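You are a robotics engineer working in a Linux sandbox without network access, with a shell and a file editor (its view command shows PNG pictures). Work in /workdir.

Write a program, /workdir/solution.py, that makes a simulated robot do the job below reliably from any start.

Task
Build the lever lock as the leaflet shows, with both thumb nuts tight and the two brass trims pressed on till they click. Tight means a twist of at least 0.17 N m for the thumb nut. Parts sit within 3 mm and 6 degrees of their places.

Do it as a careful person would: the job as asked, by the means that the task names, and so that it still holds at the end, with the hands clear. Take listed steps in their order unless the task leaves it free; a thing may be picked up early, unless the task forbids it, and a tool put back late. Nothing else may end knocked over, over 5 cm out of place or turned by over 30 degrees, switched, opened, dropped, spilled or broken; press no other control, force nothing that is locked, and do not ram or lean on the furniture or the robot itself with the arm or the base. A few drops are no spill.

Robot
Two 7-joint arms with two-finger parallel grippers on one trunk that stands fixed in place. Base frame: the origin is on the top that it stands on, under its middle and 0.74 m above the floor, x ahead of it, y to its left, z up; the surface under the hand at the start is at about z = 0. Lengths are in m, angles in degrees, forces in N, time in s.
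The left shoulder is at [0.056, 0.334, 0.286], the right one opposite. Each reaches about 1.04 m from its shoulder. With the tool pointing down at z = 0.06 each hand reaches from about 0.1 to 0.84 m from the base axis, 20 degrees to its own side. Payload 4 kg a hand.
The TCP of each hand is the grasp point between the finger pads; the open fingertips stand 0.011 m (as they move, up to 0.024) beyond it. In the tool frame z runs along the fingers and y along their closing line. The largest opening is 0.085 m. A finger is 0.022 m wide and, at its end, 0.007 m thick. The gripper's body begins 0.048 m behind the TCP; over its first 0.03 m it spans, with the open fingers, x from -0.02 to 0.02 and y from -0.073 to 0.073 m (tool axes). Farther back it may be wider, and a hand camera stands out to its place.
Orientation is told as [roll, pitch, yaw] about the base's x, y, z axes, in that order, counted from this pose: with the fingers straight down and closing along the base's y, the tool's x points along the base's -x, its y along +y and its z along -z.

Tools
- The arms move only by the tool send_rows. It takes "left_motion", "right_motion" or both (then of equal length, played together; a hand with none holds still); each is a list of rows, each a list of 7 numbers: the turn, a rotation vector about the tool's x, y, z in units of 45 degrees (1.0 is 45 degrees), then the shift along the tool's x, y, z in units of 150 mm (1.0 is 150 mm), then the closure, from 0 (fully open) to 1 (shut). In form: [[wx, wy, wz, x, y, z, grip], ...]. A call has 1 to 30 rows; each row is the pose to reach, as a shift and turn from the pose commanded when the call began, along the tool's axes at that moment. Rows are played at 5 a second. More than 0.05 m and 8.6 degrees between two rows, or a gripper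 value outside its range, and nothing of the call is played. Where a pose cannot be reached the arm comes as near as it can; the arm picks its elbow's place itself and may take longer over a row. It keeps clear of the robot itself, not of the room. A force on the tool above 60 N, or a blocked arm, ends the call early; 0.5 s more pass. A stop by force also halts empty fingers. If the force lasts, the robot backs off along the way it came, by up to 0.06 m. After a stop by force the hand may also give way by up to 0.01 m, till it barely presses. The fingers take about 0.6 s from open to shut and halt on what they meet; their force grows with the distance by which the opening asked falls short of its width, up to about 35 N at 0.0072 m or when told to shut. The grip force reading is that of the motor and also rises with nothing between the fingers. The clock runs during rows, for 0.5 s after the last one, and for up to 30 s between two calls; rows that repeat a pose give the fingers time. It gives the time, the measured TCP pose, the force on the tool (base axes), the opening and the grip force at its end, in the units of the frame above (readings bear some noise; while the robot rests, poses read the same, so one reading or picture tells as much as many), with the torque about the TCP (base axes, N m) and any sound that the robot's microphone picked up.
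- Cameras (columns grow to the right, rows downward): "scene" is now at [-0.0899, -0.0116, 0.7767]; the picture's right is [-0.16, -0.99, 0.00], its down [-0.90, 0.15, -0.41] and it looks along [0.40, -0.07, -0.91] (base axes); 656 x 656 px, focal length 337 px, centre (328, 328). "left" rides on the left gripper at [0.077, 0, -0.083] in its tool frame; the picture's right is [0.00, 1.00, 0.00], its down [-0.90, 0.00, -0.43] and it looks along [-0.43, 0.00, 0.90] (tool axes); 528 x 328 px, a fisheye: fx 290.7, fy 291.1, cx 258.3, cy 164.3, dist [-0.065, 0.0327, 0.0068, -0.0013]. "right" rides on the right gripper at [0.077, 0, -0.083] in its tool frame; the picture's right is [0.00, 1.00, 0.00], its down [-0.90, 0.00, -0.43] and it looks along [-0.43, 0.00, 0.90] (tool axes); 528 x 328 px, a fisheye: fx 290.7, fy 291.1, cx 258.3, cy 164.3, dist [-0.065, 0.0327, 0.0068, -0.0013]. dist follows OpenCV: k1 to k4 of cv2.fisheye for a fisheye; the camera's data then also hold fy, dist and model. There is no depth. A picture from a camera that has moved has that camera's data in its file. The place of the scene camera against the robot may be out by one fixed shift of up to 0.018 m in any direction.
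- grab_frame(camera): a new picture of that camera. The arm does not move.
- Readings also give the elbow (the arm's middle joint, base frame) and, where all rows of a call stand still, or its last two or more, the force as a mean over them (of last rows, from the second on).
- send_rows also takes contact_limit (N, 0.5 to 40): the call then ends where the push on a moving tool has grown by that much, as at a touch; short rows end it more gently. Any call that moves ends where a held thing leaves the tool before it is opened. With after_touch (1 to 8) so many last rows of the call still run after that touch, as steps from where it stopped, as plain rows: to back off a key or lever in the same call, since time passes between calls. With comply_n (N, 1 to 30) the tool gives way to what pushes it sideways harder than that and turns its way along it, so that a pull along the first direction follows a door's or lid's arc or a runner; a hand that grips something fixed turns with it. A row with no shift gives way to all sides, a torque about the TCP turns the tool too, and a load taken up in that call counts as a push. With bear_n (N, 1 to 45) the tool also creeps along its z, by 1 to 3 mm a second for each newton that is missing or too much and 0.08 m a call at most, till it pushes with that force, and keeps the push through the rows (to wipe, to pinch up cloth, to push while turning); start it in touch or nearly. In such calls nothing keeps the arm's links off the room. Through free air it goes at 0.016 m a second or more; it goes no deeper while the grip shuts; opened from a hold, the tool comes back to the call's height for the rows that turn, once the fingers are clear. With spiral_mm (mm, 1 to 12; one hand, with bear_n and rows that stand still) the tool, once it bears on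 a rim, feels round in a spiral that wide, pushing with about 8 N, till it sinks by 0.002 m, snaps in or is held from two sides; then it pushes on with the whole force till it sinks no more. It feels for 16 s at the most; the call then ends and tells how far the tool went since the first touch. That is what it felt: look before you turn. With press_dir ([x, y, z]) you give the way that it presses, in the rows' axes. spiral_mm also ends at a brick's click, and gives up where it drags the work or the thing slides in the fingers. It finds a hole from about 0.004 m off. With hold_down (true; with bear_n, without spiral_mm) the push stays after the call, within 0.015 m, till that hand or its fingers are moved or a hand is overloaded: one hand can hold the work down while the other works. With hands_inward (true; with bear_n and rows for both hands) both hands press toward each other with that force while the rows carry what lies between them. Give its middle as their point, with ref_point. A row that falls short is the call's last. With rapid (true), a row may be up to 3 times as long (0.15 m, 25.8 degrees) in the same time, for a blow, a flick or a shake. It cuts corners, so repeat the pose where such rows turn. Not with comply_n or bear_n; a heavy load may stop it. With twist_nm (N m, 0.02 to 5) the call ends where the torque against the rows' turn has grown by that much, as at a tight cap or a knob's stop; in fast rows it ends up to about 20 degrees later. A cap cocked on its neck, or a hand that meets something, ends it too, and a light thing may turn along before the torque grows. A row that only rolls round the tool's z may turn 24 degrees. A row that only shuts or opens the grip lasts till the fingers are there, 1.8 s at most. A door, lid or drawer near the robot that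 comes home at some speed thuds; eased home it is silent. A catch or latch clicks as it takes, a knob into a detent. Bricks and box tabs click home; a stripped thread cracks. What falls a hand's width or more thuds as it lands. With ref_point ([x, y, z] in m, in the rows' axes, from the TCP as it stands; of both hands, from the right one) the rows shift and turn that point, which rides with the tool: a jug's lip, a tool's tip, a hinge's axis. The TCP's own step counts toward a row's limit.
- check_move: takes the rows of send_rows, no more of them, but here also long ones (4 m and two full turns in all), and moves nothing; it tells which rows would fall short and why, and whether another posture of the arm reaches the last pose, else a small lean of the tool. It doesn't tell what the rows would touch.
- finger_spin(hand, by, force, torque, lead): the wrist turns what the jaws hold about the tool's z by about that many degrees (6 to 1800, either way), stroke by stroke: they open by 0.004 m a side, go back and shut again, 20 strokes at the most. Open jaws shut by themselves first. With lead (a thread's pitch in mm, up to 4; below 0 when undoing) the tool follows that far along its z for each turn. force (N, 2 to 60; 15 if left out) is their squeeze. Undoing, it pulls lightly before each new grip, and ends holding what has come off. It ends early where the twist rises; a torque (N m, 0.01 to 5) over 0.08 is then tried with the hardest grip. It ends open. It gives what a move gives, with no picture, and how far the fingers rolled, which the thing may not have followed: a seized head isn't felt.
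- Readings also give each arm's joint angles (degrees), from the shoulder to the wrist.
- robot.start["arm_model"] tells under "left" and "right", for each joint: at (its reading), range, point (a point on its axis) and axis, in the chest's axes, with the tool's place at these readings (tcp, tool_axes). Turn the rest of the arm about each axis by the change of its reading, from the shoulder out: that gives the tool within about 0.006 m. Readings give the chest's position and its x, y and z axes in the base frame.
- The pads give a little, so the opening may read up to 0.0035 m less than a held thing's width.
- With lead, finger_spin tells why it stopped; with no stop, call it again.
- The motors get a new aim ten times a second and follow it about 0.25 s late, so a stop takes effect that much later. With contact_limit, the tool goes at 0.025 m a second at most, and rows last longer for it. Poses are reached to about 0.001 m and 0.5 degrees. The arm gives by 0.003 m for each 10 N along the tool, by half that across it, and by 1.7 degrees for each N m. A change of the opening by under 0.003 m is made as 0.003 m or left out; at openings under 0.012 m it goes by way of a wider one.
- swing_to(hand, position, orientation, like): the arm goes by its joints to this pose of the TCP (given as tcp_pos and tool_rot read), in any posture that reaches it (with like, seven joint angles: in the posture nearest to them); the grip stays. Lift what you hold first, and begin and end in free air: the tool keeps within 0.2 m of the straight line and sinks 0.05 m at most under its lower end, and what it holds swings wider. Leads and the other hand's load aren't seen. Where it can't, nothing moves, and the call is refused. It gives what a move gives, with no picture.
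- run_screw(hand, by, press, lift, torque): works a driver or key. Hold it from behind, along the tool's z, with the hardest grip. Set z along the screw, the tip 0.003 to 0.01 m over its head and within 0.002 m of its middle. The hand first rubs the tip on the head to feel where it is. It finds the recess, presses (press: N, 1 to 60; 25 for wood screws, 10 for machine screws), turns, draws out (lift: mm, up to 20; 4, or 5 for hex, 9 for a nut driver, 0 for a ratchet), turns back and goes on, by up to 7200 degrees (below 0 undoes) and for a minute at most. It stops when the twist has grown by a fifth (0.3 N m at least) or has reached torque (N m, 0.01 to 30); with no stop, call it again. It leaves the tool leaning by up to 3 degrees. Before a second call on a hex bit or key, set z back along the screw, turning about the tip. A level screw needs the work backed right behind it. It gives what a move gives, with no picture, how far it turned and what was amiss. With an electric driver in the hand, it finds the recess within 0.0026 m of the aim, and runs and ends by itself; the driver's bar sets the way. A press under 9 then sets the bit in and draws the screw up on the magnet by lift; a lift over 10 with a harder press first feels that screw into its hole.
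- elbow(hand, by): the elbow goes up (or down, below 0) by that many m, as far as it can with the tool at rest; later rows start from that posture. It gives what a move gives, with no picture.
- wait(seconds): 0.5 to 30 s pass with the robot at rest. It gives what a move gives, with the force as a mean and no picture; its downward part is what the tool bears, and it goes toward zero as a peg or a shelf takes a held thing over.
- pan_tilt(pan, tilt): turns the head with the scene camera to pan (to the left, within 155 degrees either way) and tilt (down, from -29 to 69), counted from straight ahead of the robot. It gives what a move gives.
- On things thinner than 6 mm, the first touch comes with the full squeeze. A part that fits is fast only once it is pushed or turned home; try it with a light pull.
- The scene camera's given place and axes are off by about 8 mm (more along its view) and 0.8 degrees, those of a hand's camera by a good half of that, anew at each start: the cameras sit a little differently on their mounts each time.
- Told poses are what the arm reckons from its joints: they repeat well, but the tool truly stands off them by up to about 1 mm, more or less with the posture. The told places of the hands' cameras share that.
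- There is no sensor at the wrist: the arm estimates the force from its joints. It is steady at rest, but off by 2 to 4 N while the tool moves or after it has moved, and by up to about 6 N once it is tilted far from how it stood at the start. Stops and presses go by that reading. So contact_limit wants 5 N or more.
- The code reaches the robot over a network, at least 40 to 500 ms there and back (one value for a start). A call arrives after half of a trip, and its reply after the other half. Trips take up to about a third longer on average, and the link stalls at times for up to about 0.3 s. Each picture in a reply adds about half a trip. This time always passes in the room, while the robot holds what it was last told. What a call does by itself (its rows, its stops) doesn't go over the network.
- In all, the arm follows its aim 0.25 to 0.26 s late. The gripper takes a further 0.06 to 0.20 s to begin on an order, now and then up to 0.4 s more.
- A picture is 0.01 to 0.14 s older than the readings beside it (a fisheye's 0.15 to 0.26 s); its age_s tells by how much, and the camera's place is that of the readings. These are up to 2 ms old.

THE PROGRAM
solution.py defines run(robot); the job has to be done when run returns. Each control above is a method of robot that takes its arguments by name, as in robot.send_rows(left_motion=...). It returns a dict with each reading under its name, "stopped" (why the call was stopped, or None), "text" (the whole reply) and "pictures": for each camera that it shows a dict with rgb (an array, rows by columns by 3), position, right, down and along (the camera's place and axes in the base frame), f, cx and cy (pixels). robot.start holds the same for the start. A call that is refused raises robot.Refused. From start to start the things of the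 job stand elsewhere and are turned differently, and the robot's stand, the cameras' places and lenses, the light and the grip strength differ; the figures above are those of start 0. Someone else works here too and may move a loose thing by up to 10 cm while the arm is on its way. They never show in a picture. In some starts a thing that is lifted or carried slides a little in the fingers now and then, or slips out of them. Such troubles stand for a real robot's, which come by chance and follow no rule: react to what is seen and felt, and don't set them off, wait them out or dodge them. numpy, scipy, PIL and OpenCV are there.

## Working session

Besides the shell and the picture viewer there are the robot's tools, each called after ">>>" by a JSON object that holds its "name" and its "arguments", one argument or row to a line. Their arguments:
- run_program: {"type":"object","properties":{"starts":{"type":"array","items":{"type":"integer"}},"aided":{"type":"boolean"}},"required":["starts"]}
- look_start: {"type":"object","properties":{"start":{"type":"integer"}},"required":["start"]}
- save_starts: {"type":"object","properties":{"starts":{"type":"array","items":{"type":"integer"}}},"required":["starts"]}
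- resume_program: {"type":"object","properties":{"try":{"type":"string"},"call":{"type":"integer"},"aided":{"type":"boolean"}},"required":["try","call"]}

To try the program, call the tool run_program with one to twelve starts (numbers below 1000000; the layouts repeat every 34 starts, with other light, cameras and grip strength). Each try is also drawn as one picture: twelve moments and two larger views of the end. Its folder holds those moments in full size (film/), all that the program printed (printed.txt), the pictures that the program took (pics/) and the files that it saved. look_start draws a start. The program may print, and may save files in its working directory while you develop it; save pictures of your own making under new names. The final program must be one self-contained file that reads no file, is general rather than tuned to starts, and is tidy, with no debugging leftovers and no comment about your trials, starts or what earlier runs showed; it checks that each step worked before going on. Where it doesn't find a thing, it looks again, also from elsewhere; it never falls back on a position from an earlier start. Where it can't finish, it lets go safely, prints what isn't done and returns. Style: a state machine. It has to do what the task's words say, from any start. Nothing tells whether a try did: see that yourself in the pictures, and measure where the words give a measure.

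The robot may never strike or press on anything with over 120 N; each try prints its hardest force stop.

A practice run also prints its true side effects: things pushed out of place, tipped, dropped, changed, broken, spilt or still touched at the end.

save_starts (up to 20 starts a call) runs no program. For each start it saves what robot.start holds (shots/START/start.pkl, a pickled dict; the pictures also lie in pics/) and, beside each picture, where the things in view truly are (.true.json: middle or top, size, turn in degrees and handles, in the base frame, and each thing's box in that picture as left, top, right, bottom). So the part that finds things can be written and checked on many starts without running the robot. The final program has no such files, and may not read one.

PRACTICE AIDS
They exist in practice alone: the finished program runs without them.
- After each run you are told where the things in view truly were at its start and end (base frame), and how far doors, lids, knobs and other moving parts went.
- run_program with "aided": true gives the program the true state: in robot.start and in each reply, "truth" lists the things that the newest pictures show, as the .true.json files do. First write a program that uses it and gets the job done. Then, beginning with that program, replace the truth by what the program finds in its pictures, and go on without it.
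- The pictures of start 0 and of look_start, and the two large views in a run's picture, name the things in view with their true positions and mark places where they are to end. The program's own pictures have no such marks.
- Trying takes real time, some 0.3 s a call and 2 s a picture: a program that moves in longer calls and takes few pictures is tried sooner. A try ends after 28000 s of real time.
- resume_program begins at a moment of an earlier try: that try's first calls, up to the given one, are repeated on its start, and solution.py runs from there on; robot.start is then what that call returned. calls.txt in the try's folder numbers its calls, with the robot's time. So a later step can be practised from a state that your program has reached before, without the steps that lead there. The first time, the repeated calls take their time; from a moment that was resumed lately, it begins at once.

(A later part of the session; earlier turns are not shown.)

>>> {"name": "run_program", "arguments": {
  "starts": [35,37,39,40,41,42,43,44,45,46,47,48]
}}

```text
start 35: the program ran to its end; ended at 52 s after 18 calls; force stops 0; side effects: none; picture: runs/009_start35/film.png
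truly, at the start (base frame, m): latch bolt middle [0.373, 0.278, 0.009], turned -77.0 degrees; latch spring middle [0.478, -0.271, 0.007], turned 39.0 degrees; latch follower middle [0.372, 0.147, 0.011], turned 44.0 degrees; snib slide middle [0.44, 0.078, 0.01], turned 136.0 degrees; dead bolt middle [0.258, 0.071, 0.012], turned 2.0 degrees; red lever plate middle [0.478, -0.112, 0.018], turned -93.0 degrees; blue lever plate middle [0.417, -0.203, 0.018], turned -93.0 degrees; yellow lever plate middle [0.483, -0.018, 0.018], turned -93.0 degrees; green lever plate middle [0.427, -0.015, 0.018], turned -93.0 degrees; purple lever plate middle [0.422, -0.109, 0.018], turned -93.0 degrees; key barrel middle [0.579, 0.149, 0.011], turned 150.0 degrees; spacer sleeve middle [0.464, -0.433, 0.013], turned -54.0 degrees; spacer sleeve middle [0.513, -0.338, 0.013], turned -130.0 degrees; clear lock plate middle [0.254, -0.378, 0.009], turned 109.0 degrees; spindle knob middle [0.552, -0.416, 0.034], turned 6.0 degrees; lever key middle [0.471, -0.315, 0.044], turned -90.0 degrees
truly, at the end (base frame, m): latch bolt middle [0.373, 0.278, 0.009], turned -77.0 degrees; latch spring middle [0.478, -0.271, 0.007], turned 39.0 degrees; latch follower middle [0.372, 0.147, 0.011], turned 44.0 degrees; snib slide middle [0.44, 0.078, 0.01], turned 136.0 degrees; dead bolt middle [0.258, 0.071, 0.012], turned 2.0 degrees; red lever plate middle [0.478, -0.112, 0.018], turned -93.0 degrees; blue lever plate middle [0.417, -0.203, 0.018], turned -93.0 degrees; yellow lever plate middle [0.483, -0.018, 0.018], turned -93.0 degrees; green lever plate middle [0.427, -0.015, 0.018], turned -93.0 degrees; purple lever plate middle [0.422, -0.109, 0.018], turned -93.0 degrees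; key barrel middle [0.579, 0.149, 0.011], turned 150.0 degrees; spacer sleeve middle [0.464, -0.433, 0.013], turned -54.0 degrees; spacer sleeve middle [0.513, -0.338, 0.013], turned -130.0 degrees; clear lock plate middle [0.254, -0.378, 0.009], turned 109.0 degrees; spindle knob middle [0.552, -0.416, 0.034], turned 6.0 degrees; lever key middle [0.471, -0.315, 0.044], turned -90.0 degrees
[0.83, 0.67, 0.51] case 0.70 [ 292.3 -111.1   -0.5] -89.7

start 37: the program ran to its end; ended at 43 s after 14 calls; force stops 0; side effects: none; picture: runs/009_start37/film.png
truly, at the start (base frame, m): latch bolt middle [0.378, 0.769, 0.009], turned -12.0 degrees; latch spring middle [0.159, 0.392, 0.007], turned 168.0 degrees; latch follower middle [0.27, 0.686, 0.011], turned -130.0 degrees; snib slide middle [0.337, 0.631, 0.01], turned 43.0 degrees; dead bolt middle [0.057, 0.623, 0.012], turned -147.0 degrees; red lever plate middle [0.477, 0.372, 0.018], turned -97.0 degrees; blue lever plate middle [0.411, 0.285, 0.018], turned -97.0 degrees; yellow lever plate middle [0.488, 0.465, 0.018], turned -97.0 degrees; green lever plate middle [0.432, 0.472, 0.018], turned -97.0 degrees; purple lever plate middle [0.421, 0.378, 0.018], turned -97.0 degrees; key barrel middle [0.208, 0.538, 0.011], turned 68.0 degrees; spacer sleeve middle [0.319, 0.284, 0.013], turned -97.0 degrees; spacer sleeve middle [0.488, 0.157, 0.013], turned -5.0 degrees; clear lock plate middle [0.197, 0.105, 0.009], turned 1.0 degrees; spindle knob middle [0.597, 0.08, 0.034], turned 129.0 degrees; lever key middle [0.423, 0.183, 0.044], turned -86.0 degrees
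truly, at the end (base frame, m): latch bolt middle [0.378, 0.769, 0.009], turned -12.0 degrees; latch spring middle [0.159, 0.392, 0.007], turned 168.0 degrees; latch follower middle [0.27, 0.686, 0.011], turned -130.0 degrees; snib slide middle [0.337, 0.631, 0.01], turned 43.0 degrees; dead bolt middle [0.057, 0.623, 0.012], turned -147.0 degrees; red lever plate middle [0.477, 0.372, 0.018], turned -97.0 degrees; blue lever plate middle [0.411, 0.285, 0.018], turned -97.0 degrees; yellow lever plate middle [0.488, 0.465, 0.018], turned -97.0 degrees; green lever plate middle [0.432, 0.472, 0.018], turned -97.0 degrees; purple lever plate middle [0.421, 0.378, 0.018], turned -97.0 degrees; key barrel middle [0.208, 0.538, 0.011], turned 68.0 degrees; spacer sleeve middle [0.319, 0.284, 0.013], turned -97.0 degrees; spacer sleeve middle [0.488, 0.157, 0.013], turned -5.0 degrees; clear lock plate middle [0.197, 0.105, 0.009], turned 1.0 degrees; spindle knob middle [0.597, 0.08, 0.034], turned 129.0 degrees; lever key middle [0.423, 0.183, 0.044], turned -86.0 degrees
[0.73, 0.73, 0.58] case 0.76 [293.3 389.3  -0.8] -90.1

start 39: the program ran to its end; ended at 56 s after 23 calls; force stops 0; side effects: none; picture: runs/009_start39/film.png
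truly, at the start (base frame, m): latch bolt middle [0.539, 0.604, 0.009], turned 125.0 degrees; latch spring middle [0.473, 0.142, 0.007], turned -109.0 degrees; latch follower middle [0.288, 0.597, 0.011], turned -147.0 degrees; snib slide middle [0.346, 0.432, 0.01], turned 130.0 degrees; dead bolt middle [0.42, 0.53, 0.012], turned 92.0 degrees; red lever plate middle [0.479, 0.316, 0.018], turned -97.0 degrees; blue lever plate middle [0.411, 0.23, 0.018], turned -97.0 degrees; yellow lever plate middle [0.491, 0.409, 0.018], turned -97.0 degrees; green lever plate middle [0.435, 0.416, 0.018], turned -97.0 degrees; purple lever plate middle [0.423, 0.323, 0.018], turned -97.0 degrees; key barrel middle [0.322, 0.706, 0.011], turned -94.0 degrees; spacer sleeve middle [0.385, -0.067, 0.013], turned 64.0 degrees; spacer sleeve middle [0.265, 0.16, 0.013], turned -153.0 degrees; clear lock plate middle [0.219, -0.005, 0.009], turned 36.0 degrees; spindle knob middle [0.433, 0.001, 0.042], turned -36.0 degrees; lever key middle [0.484, 0.074, 0.044], turned -94.0 degrees
truly, at the end (base frame, m): latch bolt middle [0.539, 0.604, 0.009], turned 125.0 degrees; latch spring middle [0.473, 0.142, 0.007], turned -109.0 degrees; latch follower middle [0.288, 0.597, 0.011], turned -147.0 degrees; snib slide middle [0.346, 0.432, 0.01], turned 130.0 degrees; dead bolt middle [0.42, 0.53, 0.012], turned 92.0 degrees; red lever plate middle [0.479, 0.316, 0.018], turned -97.0 degrees; blue lever plate middle [0.411, 0.23, 0.018], turned -97.0 degrees; yellow lever plate middle [0.491, 0.409, 0.018], turned -97.0 degrees; green lever plate middle [0.435, 0.416, 0.018], turned -97.0 degrees; purple lever plate middle [0.423, 0.323, 0.018], turned -97.0 degrees; key barrel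 middle [0.322, 0.706, 0.011], turned -94.0 degrees; spacer sleeve middle [0.385, -0.067, 0.013], turned 64.0 degrees; spacer sleeve middle [0.265, 0.16, 0.013], turned -153.0 degrees; clear lock plate middle [0.219, -0.005, 0.009], turned 36.0 degrees; spindle knob middle [0.433, 0.001, 0.042], turned -36.0 degrees; lever key middle [0.484, 0.074, 0.044], turned -94.0 degrees
[0.88, 0.76, 0.66] case 0.78 [292.6 289.4  -0.4] -90.1

start 40: the program ran to its end; ended at 47 s after 17 calls; force stops 0; side effects: none; picture: runs/009_start40/film.png
truly, at the start (base frame, m): latch bolt middle [0.317, 0.114, 0.009], turned -136.0 degrees; latch spring middle [0.355, -0.352, 0.007], turned -131.0 degrees; latch follower middle [0.116, 0.233, 0.011], turned 59.0 degrees; snib slide middle [0.277, 0.015, 0.01], turned 146.0 degrees; dead bolt middle [0.103, 0.171, 0.012], turned -4.0 degrees; red lever plate middle [0.484, -0.112, 0.018], turned -94.0 degrees; blue lever plate middle [0.421, -0.201, 0.018], turned -94.0 degrees; yellow lever plate middle [0.492, -0.018, 0.018], turned -94.0 degrees; green lever plate middle [0.436, -0.014, 0.018], turned -94.0 degrees; purple lever plate middle [0.428, -0.108, 0.018], turned -94.0 degrees; key barrel middle [0.222, 0.11, 0.011], turned -39.0 degrees; spacer sleeve middle [0.173, -0.122, 0.013], turned 64.0 degrees; spacer sleeve middle [0.363, -0.236, 0.013], turned -58.0 degrees; clear lock plate middle [0.216, -0.391, 0.009], turned -126.0 degrees; spindle knob middle [0.458, -0.48, 0.034], turned -22.0 degrees; lever key middle [0.471, -0.315, 0.044], turned -90.0 degrees
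truly, at the end (base frame, m): latch bolt middle [0.317, 0.114, 0.009], turned -136.0 degrees; latch spring middle [0.355, -0.352, 0.007], turned -131.0 degrees; latch follower middle [0.116, 0.233, 0.011], turned 59.0 degrees; snib slide middle [0.277, 0.015, 0.01], turned 146.0 degrees; dead bolt middle [0.103, 0.171, 0.012], turned -4.0 degrees; red lever plate middle [0.484, -0.112, 0.018], turned -94.0 degrees; blue lever plate middle [0.421, -0.201, 0.018], turned -94.0 degrees; yellow lever plate middle [0.492, -0.018, 0.018], turned -94.0 degrees; green lever plate middle [0.436, -0.014, 0.018], turned -94.0 degrees; purple lever plate middle [0.428, -0.108, 0.018], turned -94.0 degrees; key barrel middle [0.222, 0.11, 0.011], turned -39.0 degrees; spacer sleeve middle [0.173, -0.122, 0.013], turned 64.0 degrees; spacer sleeve middle [0.363, -0.236, 0.013], turned -58.0 degrees; clear lock plate middle [0.216, -0.391, 0.009], turned -126.0 degrees; spindle knob middle [0.458, -0.48, 0.034], turned -22.0 degrees; lever key middle [0.471, -0.315, 0.044], turned -90.0 degrees
[0.88, 0.67, 0.55] case 0.76 [ 292.6 -109.9   -0. ] -90.1

start 41: the program ran to its end; ended at 45 s after 16 calls; force stops 0; side effects: none; picture: runs/009_start41/film.png
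truly, at the start (base frame, m): latch bolt middle [0.307, 0.772, 0.009], turned -74.0 degrees; latch spring middle [0.564, 0.135, 0.007], turned 144.0 degrees; latch follower middle [0.408, 0.625, 0.011], turned -178.0 degrees; snib slide middle [0.163, 0.389, 0.01], turned -61.0 degrees; dead bolt middle [0.195, 0.526, 0.012], turned -137.0 degrees; red lever plate middle [0.471, 0.386, 0.018], turned -87.0 degrees; blue lever plate middle [0.42, 0.289, 0.018], turned -87.0 degrees; yellow lever plate middle [0.466, 0.48, 0.018], turned -87.0 degrees; green lever plate middle [0.41, 0.477, 0.018], turned -87.0 degrees; purple lever plate middle [0.415, 0.383, 0.018], turned -87.0 degrees; key barrel middle [0.359, 0.576, 0.011], turned 107.0 degrees; spacer sleeve middle [0.423, 0.078, 0.013], turned 139.0 degrees; spacer sleeve middle [0.463, 0.069, 0.013], turned -142.0 degrees; clear lock plate middle [0.206, 0.192, 0.009], turned 82.0 degrees; spindle knob middle [0.337, 0.202, 0.034], turned 95.0 degrees; lever key middle [0.475, 0.194, 0.044], turned -92.0 degrees
truly, at the end (base frame, m): latch bolt middle [0.307, 0.772, 0.009], turned -74.0 degrees; latch spring middle [0.564, 0.135, 0.007], turned 144.0 degrees; latch follower middle [0.408, 0.625, 0.011], turned -178.0 degrees; snib slide middle [0.163, 0.389, 0.01], turned -61.0 degrees; dead bolt middle [0.195, 0.526, 0.012], turned -137.0 degrees; red lever plate middle [0.471, 0.386, 0.018], turned -87.0 degrees; blue lever plate middle [0.42, 0.289, 0.018], turned -87.0 degrees; yellow lever plate middle [0.466, 0.48, 0.018], turned -87.0 degrees; green lever plate middle [0.41, 0.477, 0.018], turned -87.0 degrees; purple lever plate middle [0.415, 0.383, 0.018], turned -87.0 degrees; key barrel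 middle [0.359, 0.576, 0.011], turned 107.0 degrees; spacer sleeve middle [0.423, 0.078, 0.013], turned 139.0 degrees; spacer sleeve middle [0.463, 0.069, 0.013], turned -142.0 degrees; clear lock plate middle [0.206, 0.192, 0.009], turned 82.0 degrees; spindle knob middle [0.337, 0.202, 0.034], turned 95.0 degrees; lever key middle [0.475, 0.194, 0.044], turned -92.0 degrees
[0.84, 0.82, 0.67] case 0.76 [293.3 389.6  -0.3] -90.1

start 42: the program ran to its end; ended at 41 s after 16 calls; force stops 0; side effects: none; picture: runs/009_start42/film.png
truly, at the start (base frame, m): latch bolt middle [0.22, 0.523, 0.009], turned -175.0 degrees; latch spring middle [0.386, 0.359, 0.007], turned -79.0 degrees; latch follower middle [0.339, 0.461, 0.011], turned 19.0 degrees; snib slide middle [0.263, 0.446, 0.01], turned -177.0 degrees; dead bolt middle [0.39, 0.557, 0.012], turned -84.0 degrees; red lever plate middle [0.491, 0.279, 0.018], turned -91.0 degrees; blue lever plate middle [0.434, 0.185, 0.018], turned -91.0 degrees; yellow lever plate middle [0.492, 0.373, 0.018], turned -91.0 degrees; green lever plate middle [0.436, 0.373, 0.018], turned -91.0 degrees; purple lever plate middle [0.435, 0.279, 0.018], turned -91.0 degrees; key barrel middle [0.437, 0.455, 0.011], turned -69.0 degrees; spacer sleeve middle [0.45, -0.06, 0.013], turned 148.0 degrees; spacer sleeve middle [0.309, -0.052, 0.013], turned 174.0 degrees; clear lock plate middle [0.176, 0.007, 0.009], turned -12.0 degrees; spindle knob middle [0.293, 0.159, 0.034], turned -46.0 degrees; lever key middle [0.471, 0.075, 0.044], turned -89.0 degrees
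truly, at the end (base frame, m): latch bolt middle [0.22, 0.523, 0.009], turned -175.0 degrees; latch spring middle [0.386, 0.359, 0.007], turned -79.0 degrees; latch follower middle [0.339, 0.461, 0.011], turned 19.0 degrees; snib slide middle [0.263, 0.446, 0.01], turned -177.0 degrees; dead bolt middle [0.39, 0.557, 0.012], turned -84.0 degrees; red lever plate middle [0.491, 0.279, 0.018], turned -91.0 degrees; blue lever plate middle [0.434, 0.185, 0.018], turned -91.0 degrees; yellow lever plate middle [0.492, 0.373, 0.018], turned -91.0 degrees; green lever plate middle [0.436, 0.373, 0.018], turned -91.0 degrees; purple lever plate middle [0.435, 0.279, 0.018], turned -91.0 degrees; key barrel middle [0.437, 0.455, 0.011], turned -69.0 degrees; spacer sleeve middle [0.45, -0.06, 0.013], turned 148.0 degrees; spacer sleeve middle [0.309, -0.052, 0.013], turned 174.0 degrees; clear lock plate middle [0.176, 0.007, 0.009], turned -12.0 degrees; spindle knob middle [0.293, 0.159, 0.034], turned -46.0 degrees; lever key middle [0.471, 0.075, 0.044], turned -89.0 degrees
[0.87, 0.7, 0.54] case 0.71 [293.  289.3  -0.1] -89.8

start 43: the program ran to its end; ended at 55 s after 23 calls; force stops 0; side effects: none; picture: runs/009_start43/film.png
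truly, at the start (base frame, m): latch bolt middle [0.125, 0.114, 0.009], turned -12.0 degrees; latch spring middle [0.426, 0.216, 0.007], turned 0.0 degrees; latch follower middle [0.565, -0.096, 0.011], turned 152.0 degrees; snib slide middle [0.284, -0.12, 0.01], turned -29.0 degrees; dead bolt middle [0.211, -0.019, 0.012], turned -65.0 degrees; red lever plate middle [0.389, 0.177, 0.018], turned -1.0 degrees; blue lever plate middle [0.482, 0.119, 0.018], turned -1.0 degrees; yellow lever plate middle [0.295, 0.178, 0.018], turned -1.0 degrees; green lever plate middle [0.294, 0.122, 0.018], turned -1.0 degrees; purple lever plate middle [0.388, 0.121, 0.018], turned -1.0 degrees; key barrel middle [0.418, -0.125, 0.011], turned -61.0 degrees; spacer sleeve middle [0.714, 0.211, 0.013], turned 75.0 degrees; spacer sleeve middle [0.558, 0.018, 0.013], turned -164.0 degrees; clear lock plate middle [0.699, -0.132, 0.009], turned -170.0 degrees; spindle knob middle [0.679, 0.023, 0.034], turned -160.0 degrees; lever key middle [0.588, 0.176, 0.044], turned 9.0 degrees
truly, at the end (base frame, m): latch bolt middle [0.125, 0.114, 0.009], turned -12.0 degrees; latch spring middle [0.426, 0.216, 0.007], turned 0.0 degrees; latch follower middle [0.565, -0.096, 0.011], turned 152.0 degrees; snib slide middle [0.284, -0.12, 0.01], turned -29.0 degrees; dead bolt middle [0.211, -0.019, 0.012], turned -65.0 degrees; red lever plate middle [0.389, 0.177, 0.018], turned -1.0 degrees; blue lever plate middle [0.482, 0.119, 0.018], turned -1.0 degrees; yellow lever plate middle [0.295, 0.178, 0.018], turned -1.0 degrees; green lever plate middle [0.294, 0.122, 0.018], turned -1.0 degrees; purple lever plate middle [0.388, 0.121, 0.018], turned -1.0 degrees; key barrel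 middle [0.418, -0.125, 0.011], turned -61.0 degrees; spacer sleeve middle [0.714, 0.211, 0.013], turned 75.0 degrees; spacer sleeve middle [0.558, 0.018, 0.013], turned -164.0 degrees; clear lock plate middle [0.699, -0.132, 0.009], turned -170.0 degrees; spindle knob middle [0.679, 0.023, 0.034], turned -160.0 degrees; lever key middle [0.588, 0.176, 0.044], turned 9.0 degrees
[0.92, 0.68, 0.5] case 0.70 [409.8  -6.8  -0.4] -0.4

start 44: the program ran to its end; ended at 58 s after 18 calls; force stops 0; side effects: none; picture: runs/009_start44/film.png
truly, at the start (base frame, m): latch bolt middle [0.228, -0.154, 0.009], turned 92.0 degrees; latch spring middle [0.52, -0.061, 0.007], turned -142.0 degrees; latch follower middle [0.082, -0.141, 0.011], turned -42.0 degrees; snib slide middle [0.145, 0.266, 0.01], turned 141.0 degrees; dead bolt middle [0.181, -0.027, 0.012], turned 92.0 degrees; red lever plate middle [0.403, 0.182, 0.018], turned 1.0 degrees; blue lever plate middle [0.498, 0.127, 0.018], turned 1.0 degrees; yellow lever plate middle [0.309, 0.181, 0.018], turned 1.0 degrees; green lever plate middle [0.31, 0.125, 0.018], turned 1.0 degrees; purple lever plate middle [0.404, 0.126, 0.018], turned 1.0 degrees; key barrel middle [0.255, 0.052, 0.011], turned 153.0 degrees; spacer sleeve middle [0.579, 0.15, 0.013], turned -9.0 degrees; spacer sleeve middle [0.549, -0.158, 0.013], turned -10.0 degrees; clear lock plate middle [0.647, 0.002, 0.009], turned -6.0 degrees; spindle knob middle [0.726, 0.128, 0.042], turned 91.0 degrees; lever key middle [0.642, 0.176, 0.044], turned 2.0 degrees
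truly, at the end (base frame, m): latch bolt middle [0.228, -0.154, 0.009], turned 92.0 degrees; latch spring middle [0.52, -0.061, 0.007], turned -142.0 degrees; latch follower middle [0.082, -0.141, 0.011], turned -42.0 degrees; snib slide middle [0.145, 0.266, 0.01], turned 141.0 degrees; dead bolt middle [0.181, -0.027, 0.012], turned 92.0 degrees; red lever plate middle [0.403, 0.182, 0.018], turned 1.0 degrees; blue lever plate middle [0.498, 0.127, 0.018], turned 1.0 degrees; yellow lever plate middle [0.309, 0.181, 0.018], turned 1.0 degrees; green lever plate middle [0.31, 0.125, 0.018], turned 1.0 degrees; purple lever plate middle [0.404, 0.126, 0.018], turned 1.0 degrees; key barrel middle [0.255, 0.052, 0.011], turned 153.0 degrees; spacer sleeve middle [0.579, 0.15, 0.013], turned -9.0 degrees; spacer sleeve middle [0.549, -0.158, 0.013], turned -10.0 degrees; clear lock plate middle [0.647, 0.002, 0.009], turned -6.0 degrees; spindle knob middle [0.726, 0.128, 0.042], turned 91.0 degrees; thumb nut middle [0.245, -0.047, 0.007], turned 172.0 degrees
[0.88, 0.87, 0.64] case 0.77 [409.8  -6.8  -0.4] -0.1

start 45: the program ran to its end; ended at 52 s after 17 calls; force stops 0; side effects: none; picture: runs/009_start45/film.png
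truly, at the start (base frame, m): latch bolt middle [0.386, 0.122, 0.009], turned 61.0 degrees; latch spring middle [0.59, -0.358, 0.007], turned 103.0 degrees; latch follower middle [0.116, 0.008, 0.011], turned 77.0 degrees; snib slide middle [0.273, 0.139, 0.01], turned 140.0 degrees; dead bolt middle [0.391, 0.246, 0.012], turned -37.0 degrees; red lever plate middle [0.468, -0.102, 0.018], turned -87.0 degrees; blue lever plate middle [0.416, -0.199, 0.018], turned -87.0 degrees; yellow lever plate middle [0.464, -0.009, 0.018], turned -87.0 degrees; green lever plate middle [0.408, -0.011, 0.018], turned -87.0 degrees; purple lever plate middle [0.412, -0.105, 0.018], turned -87.0 degrees; key barrel middle [0.156, -0.131, 0.011], turned -20.0 degrees; spacer sleeve middle [0.44, -0.428, 0.013], turned -168.0 degrees; spacer sleeve middle [0.179, -0.173, 0.013], turned 89.0 degrees; clear lock plate middle [0.252, -0.365, 0.009], turned 130.0 degrees; spindle knob middle [0.226, -0.201, 0.034], turned -5.0 degrees; lever key middle [0.469, -0.293, 0.044], turned -92.0 degrees
truly, at the end (base frame, m): latch bolt middle [0.386, 0.122, 0.009], turned 61.0 degrees; latch spring middle [0.59, -0.358, 0.007], turned 103.0 degrees; latch follower middle [0.116, 0.008, 0.011], turned 77.0 degrees; snib slide middle [0.273, 0.139, 0.01], turned 140.0 degrees; red lever plate middle [0.468, -0.102, 0.018], turned -87.0 degrees; blue lever plate middle [0.416, -0.199, 0.018], turned -87.0 degrees; yellow lever plate middle [0.464, -0.009, 0.018], turned -87.0 degrees; green lever plate middle [0.408, -0.011, 0.018], turned -87.0 degrees; purple lever plate middle [0.412, -0.105, 0.018], turned -87.0 degrees; key barrel middle [0.156, -0.131, 0.011], turned -20.0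 degrees; spacer sleeve middle [0.44, -0.428, 0.013], turned -168.0 degrees; spacer sleeve middle [0.179, -0.173, 0.013], turned 89.0 degrees; clear lock plate middle [0.252, -0.365, 0.009], turned 130.0 degrees; spindle knob middle [0.226, -0.201, 0.034], turned -5.0 degrees; lever key middle [0.469, -0.293, 0.044], turned -92.0 degrees; thumb nut middle [0.337, 0.028, 0.007], turned -4.0 degrees
[0.9, 0.68, 0.65] case 0.72 [ 293.1 -110.2   -0.5] -90.0

start 46: the program ran to its end; ended at 67 s after 26 calls; force stops 0; side effects: none; picture: runs/009_start46/film.png
truly, at the start (base frame, m): latch bolt middle [0.142, 0.069, 0.009], turned -87.0 degrees; latch spring middle [0.693, 0.225, 0.007], turned -147.0 degrees; latch follower middle [0.041, -0.114, 0.011], turned 103.0 degrees; snib slide middle [0.206, -0.094, 0.01], turned -116.0 degrees; dead bolt middle [0.279, -0.087, 0.012], turned 73.0 degrees; red lever plate middle [0.383, 0.177, 0.018], turned 10.0 degrees; blue lever plate middle [0.485, 0.138, 0.018], turned 10.0 degrees; yellow lever plate middle [0.29, 0.161, 0.018], turned 10.0 degrees; green lever plate middle [0.3, 0.106, 0.018], turned 10.0 degrees; purple lever plate middle [0.392, 0.122, 0.018], turned 10.0 degrees; key barrel middle [0.295, -0.205, 0.011], turned 133.0 degrees; spacer sleeve middle [0.733, 0.04, 0.013], turned -13.0 degrees; spacer sleeve middle [0.372, -0.1, 0.013], turned -154.0 degrees; clear lock plate middle [0.632, -0.105, 0.009], turned 99.0 degrees; spindle knob middle [0.75, 0.194, 0.034], turned -155.0 degrees; lever key middle [0.598, 0.163, 0.044], turned -1.0 degrees
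truly, at the end (base frame, m): latch bolt middle [0.142, 0.069, 0.009], turned -87.0 degrees; latch spring middle [0.693, 0.225, 0.007], turned -147.0 degrees; latch follower middle [0.041, -0.114, 0.011], turned 103.0 degrees; snib slide middle [0.206, -0.094, 0.01], turned -116.0 degrees; dead bolt middle [0.279, -0.087, 0.012], turned 73.0 degrees; red lever plate middle [0.383, 0.177, 0.018], turned 10.0 degrees; blue lever plate middle [0.485, 0.138, 0.018], turned 10.0 degrees; yellow lever plate middle [0.29, 0.161, 0.018], turned 10.0 degrees; green lever plate middle [0.3, 0.106, 0.018], turned 10.0 degrees; purple lever plate middle [0.392, 0.122, 0.018], turned 10.0 degrees; key barrel middle [0.295, -0.205, 0.011], turned 133.0 degrees; spacer sleeve middle [0.733, 0.04, 0.013], turned -13.0 degrees; spacer sleeve middle [0.372, -0.1, 0.013], turned -154.0 degrees; clear lock plate middle [0.632, -0.105, 0.009], turned 99.0 degrees; spindle knob middle [0.75, 0.194, 0.034], turned -155.0 degrees; lever key middle [0.598, 0.163, 0.044], turned -1.0 degrees
[0.88, 0.65, 0.49] case 0.77 [409.3  -7.   -0.6] 0.0

start 47: the program ran to its end; ended at 62 s after 22 calls; force stops 0; side effects: none; picture: runs/009_start47/film.png
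truly, at the start (base frame, m): latch bolt middle [0.209, 0.486, 0.009], turned 153.0 degrees; latch spring middle [0.38, -0.025, 0.007], turned 22.0 degrees; latch follower middle [0.237, 0.301, 0.011], turned 171.0 degrees; snib slide middle [0.081, 0.237, 0.01], turned 114.0 degrees; dead bolt middle [0.349, 0.314, 0.012], turned -4.0 degrees; red lever plate middle [0.382, 0.129, 0.018], turned -90.0 degrees; blue lever plate middle [0.327, 0.035, 0.018], turned -90.0 degrees; yellow lever plate middle [0.382, 0.223, 0.018], turned -90.0 degrees; green lever plate middle [0.326, 0.223, 0.018], turned -90.0 degrees; purple lever plate middle [0.326, 0.129, 0.018], turned -90.0 degrees; key barrel middle [0.263, 0.363, 0.011], turned -67.0 degrees; spacer sleeve middle [0.021, 0.083, 0.013], turned -117.0 degrees; spacer sleeve middle [0.384, -0.092, 0.021], turned -43.0 degrees; clear lock plate middle [0.154, -0.175, 0.009], turned -90.0 degrees; spindle knob middle [0.476, -0.17, 0.034], turned -29.0 degrees; lever key middle [0.364, -0.121, 0.044], turned -90.0 degrees
truly, at the end (base frame, m): latch bolt middle [0.209, 0.486, 0.009], turned 153.0 degrees; latch spring middle [0.38, -0.025, 0.007], turned 22.0 degrees; latch follower middle [0.237, 0.301, 0.011], turned 171.0 degrees; snib slide middle [0.081, 0.237, 0.01], turned 114.0 degrees; dead bolt middle [0.349, 0.314, 0.012], turned -4.0 degrees; red lever plate middle [0.382, 0.129, 0.018], turned -90.0 degrees; blue lever plate middle [0.327, 0.035, 0.018], turned -90.0 degrees; yellow lever plate middle [0.382, 0.223, 0.018], turned -90.0 degrees; green lever plate middle [0.326, 0.223, 0.018], turned -90.0 degrees; purple lever plate middle [0.326, 0.129, 0.018], turned -90.0 degrees; key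 barrel middle [0.263, 0.363, 0.011], turned -67.0 degrees; spacer sleeve middle [0.021, 0.083, 0.013], turned -117.0 degrees; spacer sleeve middle [0.384, -0.092, 0.021], turned -43.0 degrees; clear lock plate middle [0.154, -0.175, 0.009], turned -90.0 degrees; spindle knob middle [0.476, -0.17, 0.034], turned -29.0 degrees; lever key middle [0.364, -0.121, 0.044], turned -90.0 degrees
[0.92, 0.92, 0.74] case 0.77 [192.9  90.4  -0.2] -89.9

start 48: the program ran to its end; ended at 44 s after 18 calls; force stops 0; side effects: none; picture: runs/009_start48/film.png
truly, at the start (base frame, m): latch bolt middle [0.588, 0.573, 0.009], turned 140.0 degrees; latch spring middle [0.486, 0.227, 0.015], turned 40.0 degrees; latch follower middle [0.261, 0.709, 0.011], turned -55.0 degrees; snib slide middle [0.189, 0.405, 0.01], turned -126.0 degrees; dead bolt middle [0.32, 0.544, 0.012], turned 90.0 degrees; red lever plate middle [0.488, 0.292, 0.018], turned -94.0 degrees; blue lever plate middle [0.425, 0.203, 0.018], turned -94.0 degrees; yellow lever plate middle [0.494, 0.386, 0.018], turned -94.0 degrees; green lever plate middle [0.438, 0.39, 0.018], turned -94.0 degrees; purple lever plate middle [0.432, 0.296, 0.018], turned -94.0 degrees; key barrel middle [0.177, 0.515, 0.011], turned 162.0 degrees; spacer sleeve middle [0.425, -0.014, 0.021], turned 26.0 degrees; spacer sleeve middle [0.398, 0.083, 0.007], turned -13.0 degrees; clear lock plate middle [0.178, 0.063, 0.009], turned -150.0 degrees; spindle knob middle [0.544, -0.015, 0.034], turned -32.0 degrees; lever key middle [0.423, 0.027, 0.044], turned -103.0 degrees
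truly, at the end (base frame, m): latch bolt middle [0.588, 0.573, 0.009], turned 140.0 degrees; latch spring middle [0.486, 0.227, 0.015], turned 40.0 degrees; latch follower middle [0.261, 0.709, 0.011], turned -55.0 degrees; snib slide middle [0.189, 0.405, 0.01], turned -126.0 degrees; dead bolt middle [0.32, 0.544, 0.012], turned 90.0 degrees; red lever plate middle [0.488, 0.292, 0.018], turned -94.0 degrees; blue lever plate middle [0.425, 0.203, 0.018], turned -94.0 degrees; yellow lever plate middle [0.494, 0.386, 0.018], turned -94.0 degrees; green lever plate middle [0.438, 0.39, 0.018], turned -94.0 degrees; purple lever plate middle [0.432, 0.296, 0.018], turned -94.0 degrees; key barrel middle [0.177, 0.515, 0.011], turned 162.0 degrees; spacer sleeve middle [0.425, -0.014, 0.021], turned 26.0 degrees; spacer sleeve middle [0.398, 0.083, 0.007], turned -13.0 degrees; clear lock plate middle [0.178, 0.063, 0.009], turned -150.0 degrees; spindle knob middle [0.544, -0.015, 0.034], turned -32.0 degrees; lever key middle [0.423, 0.027, 0.044], turned -103.0 degrees
[0.91, 0.91, 0.72] case 0.79 [293.2 289.4  -0.6] -90.0
```

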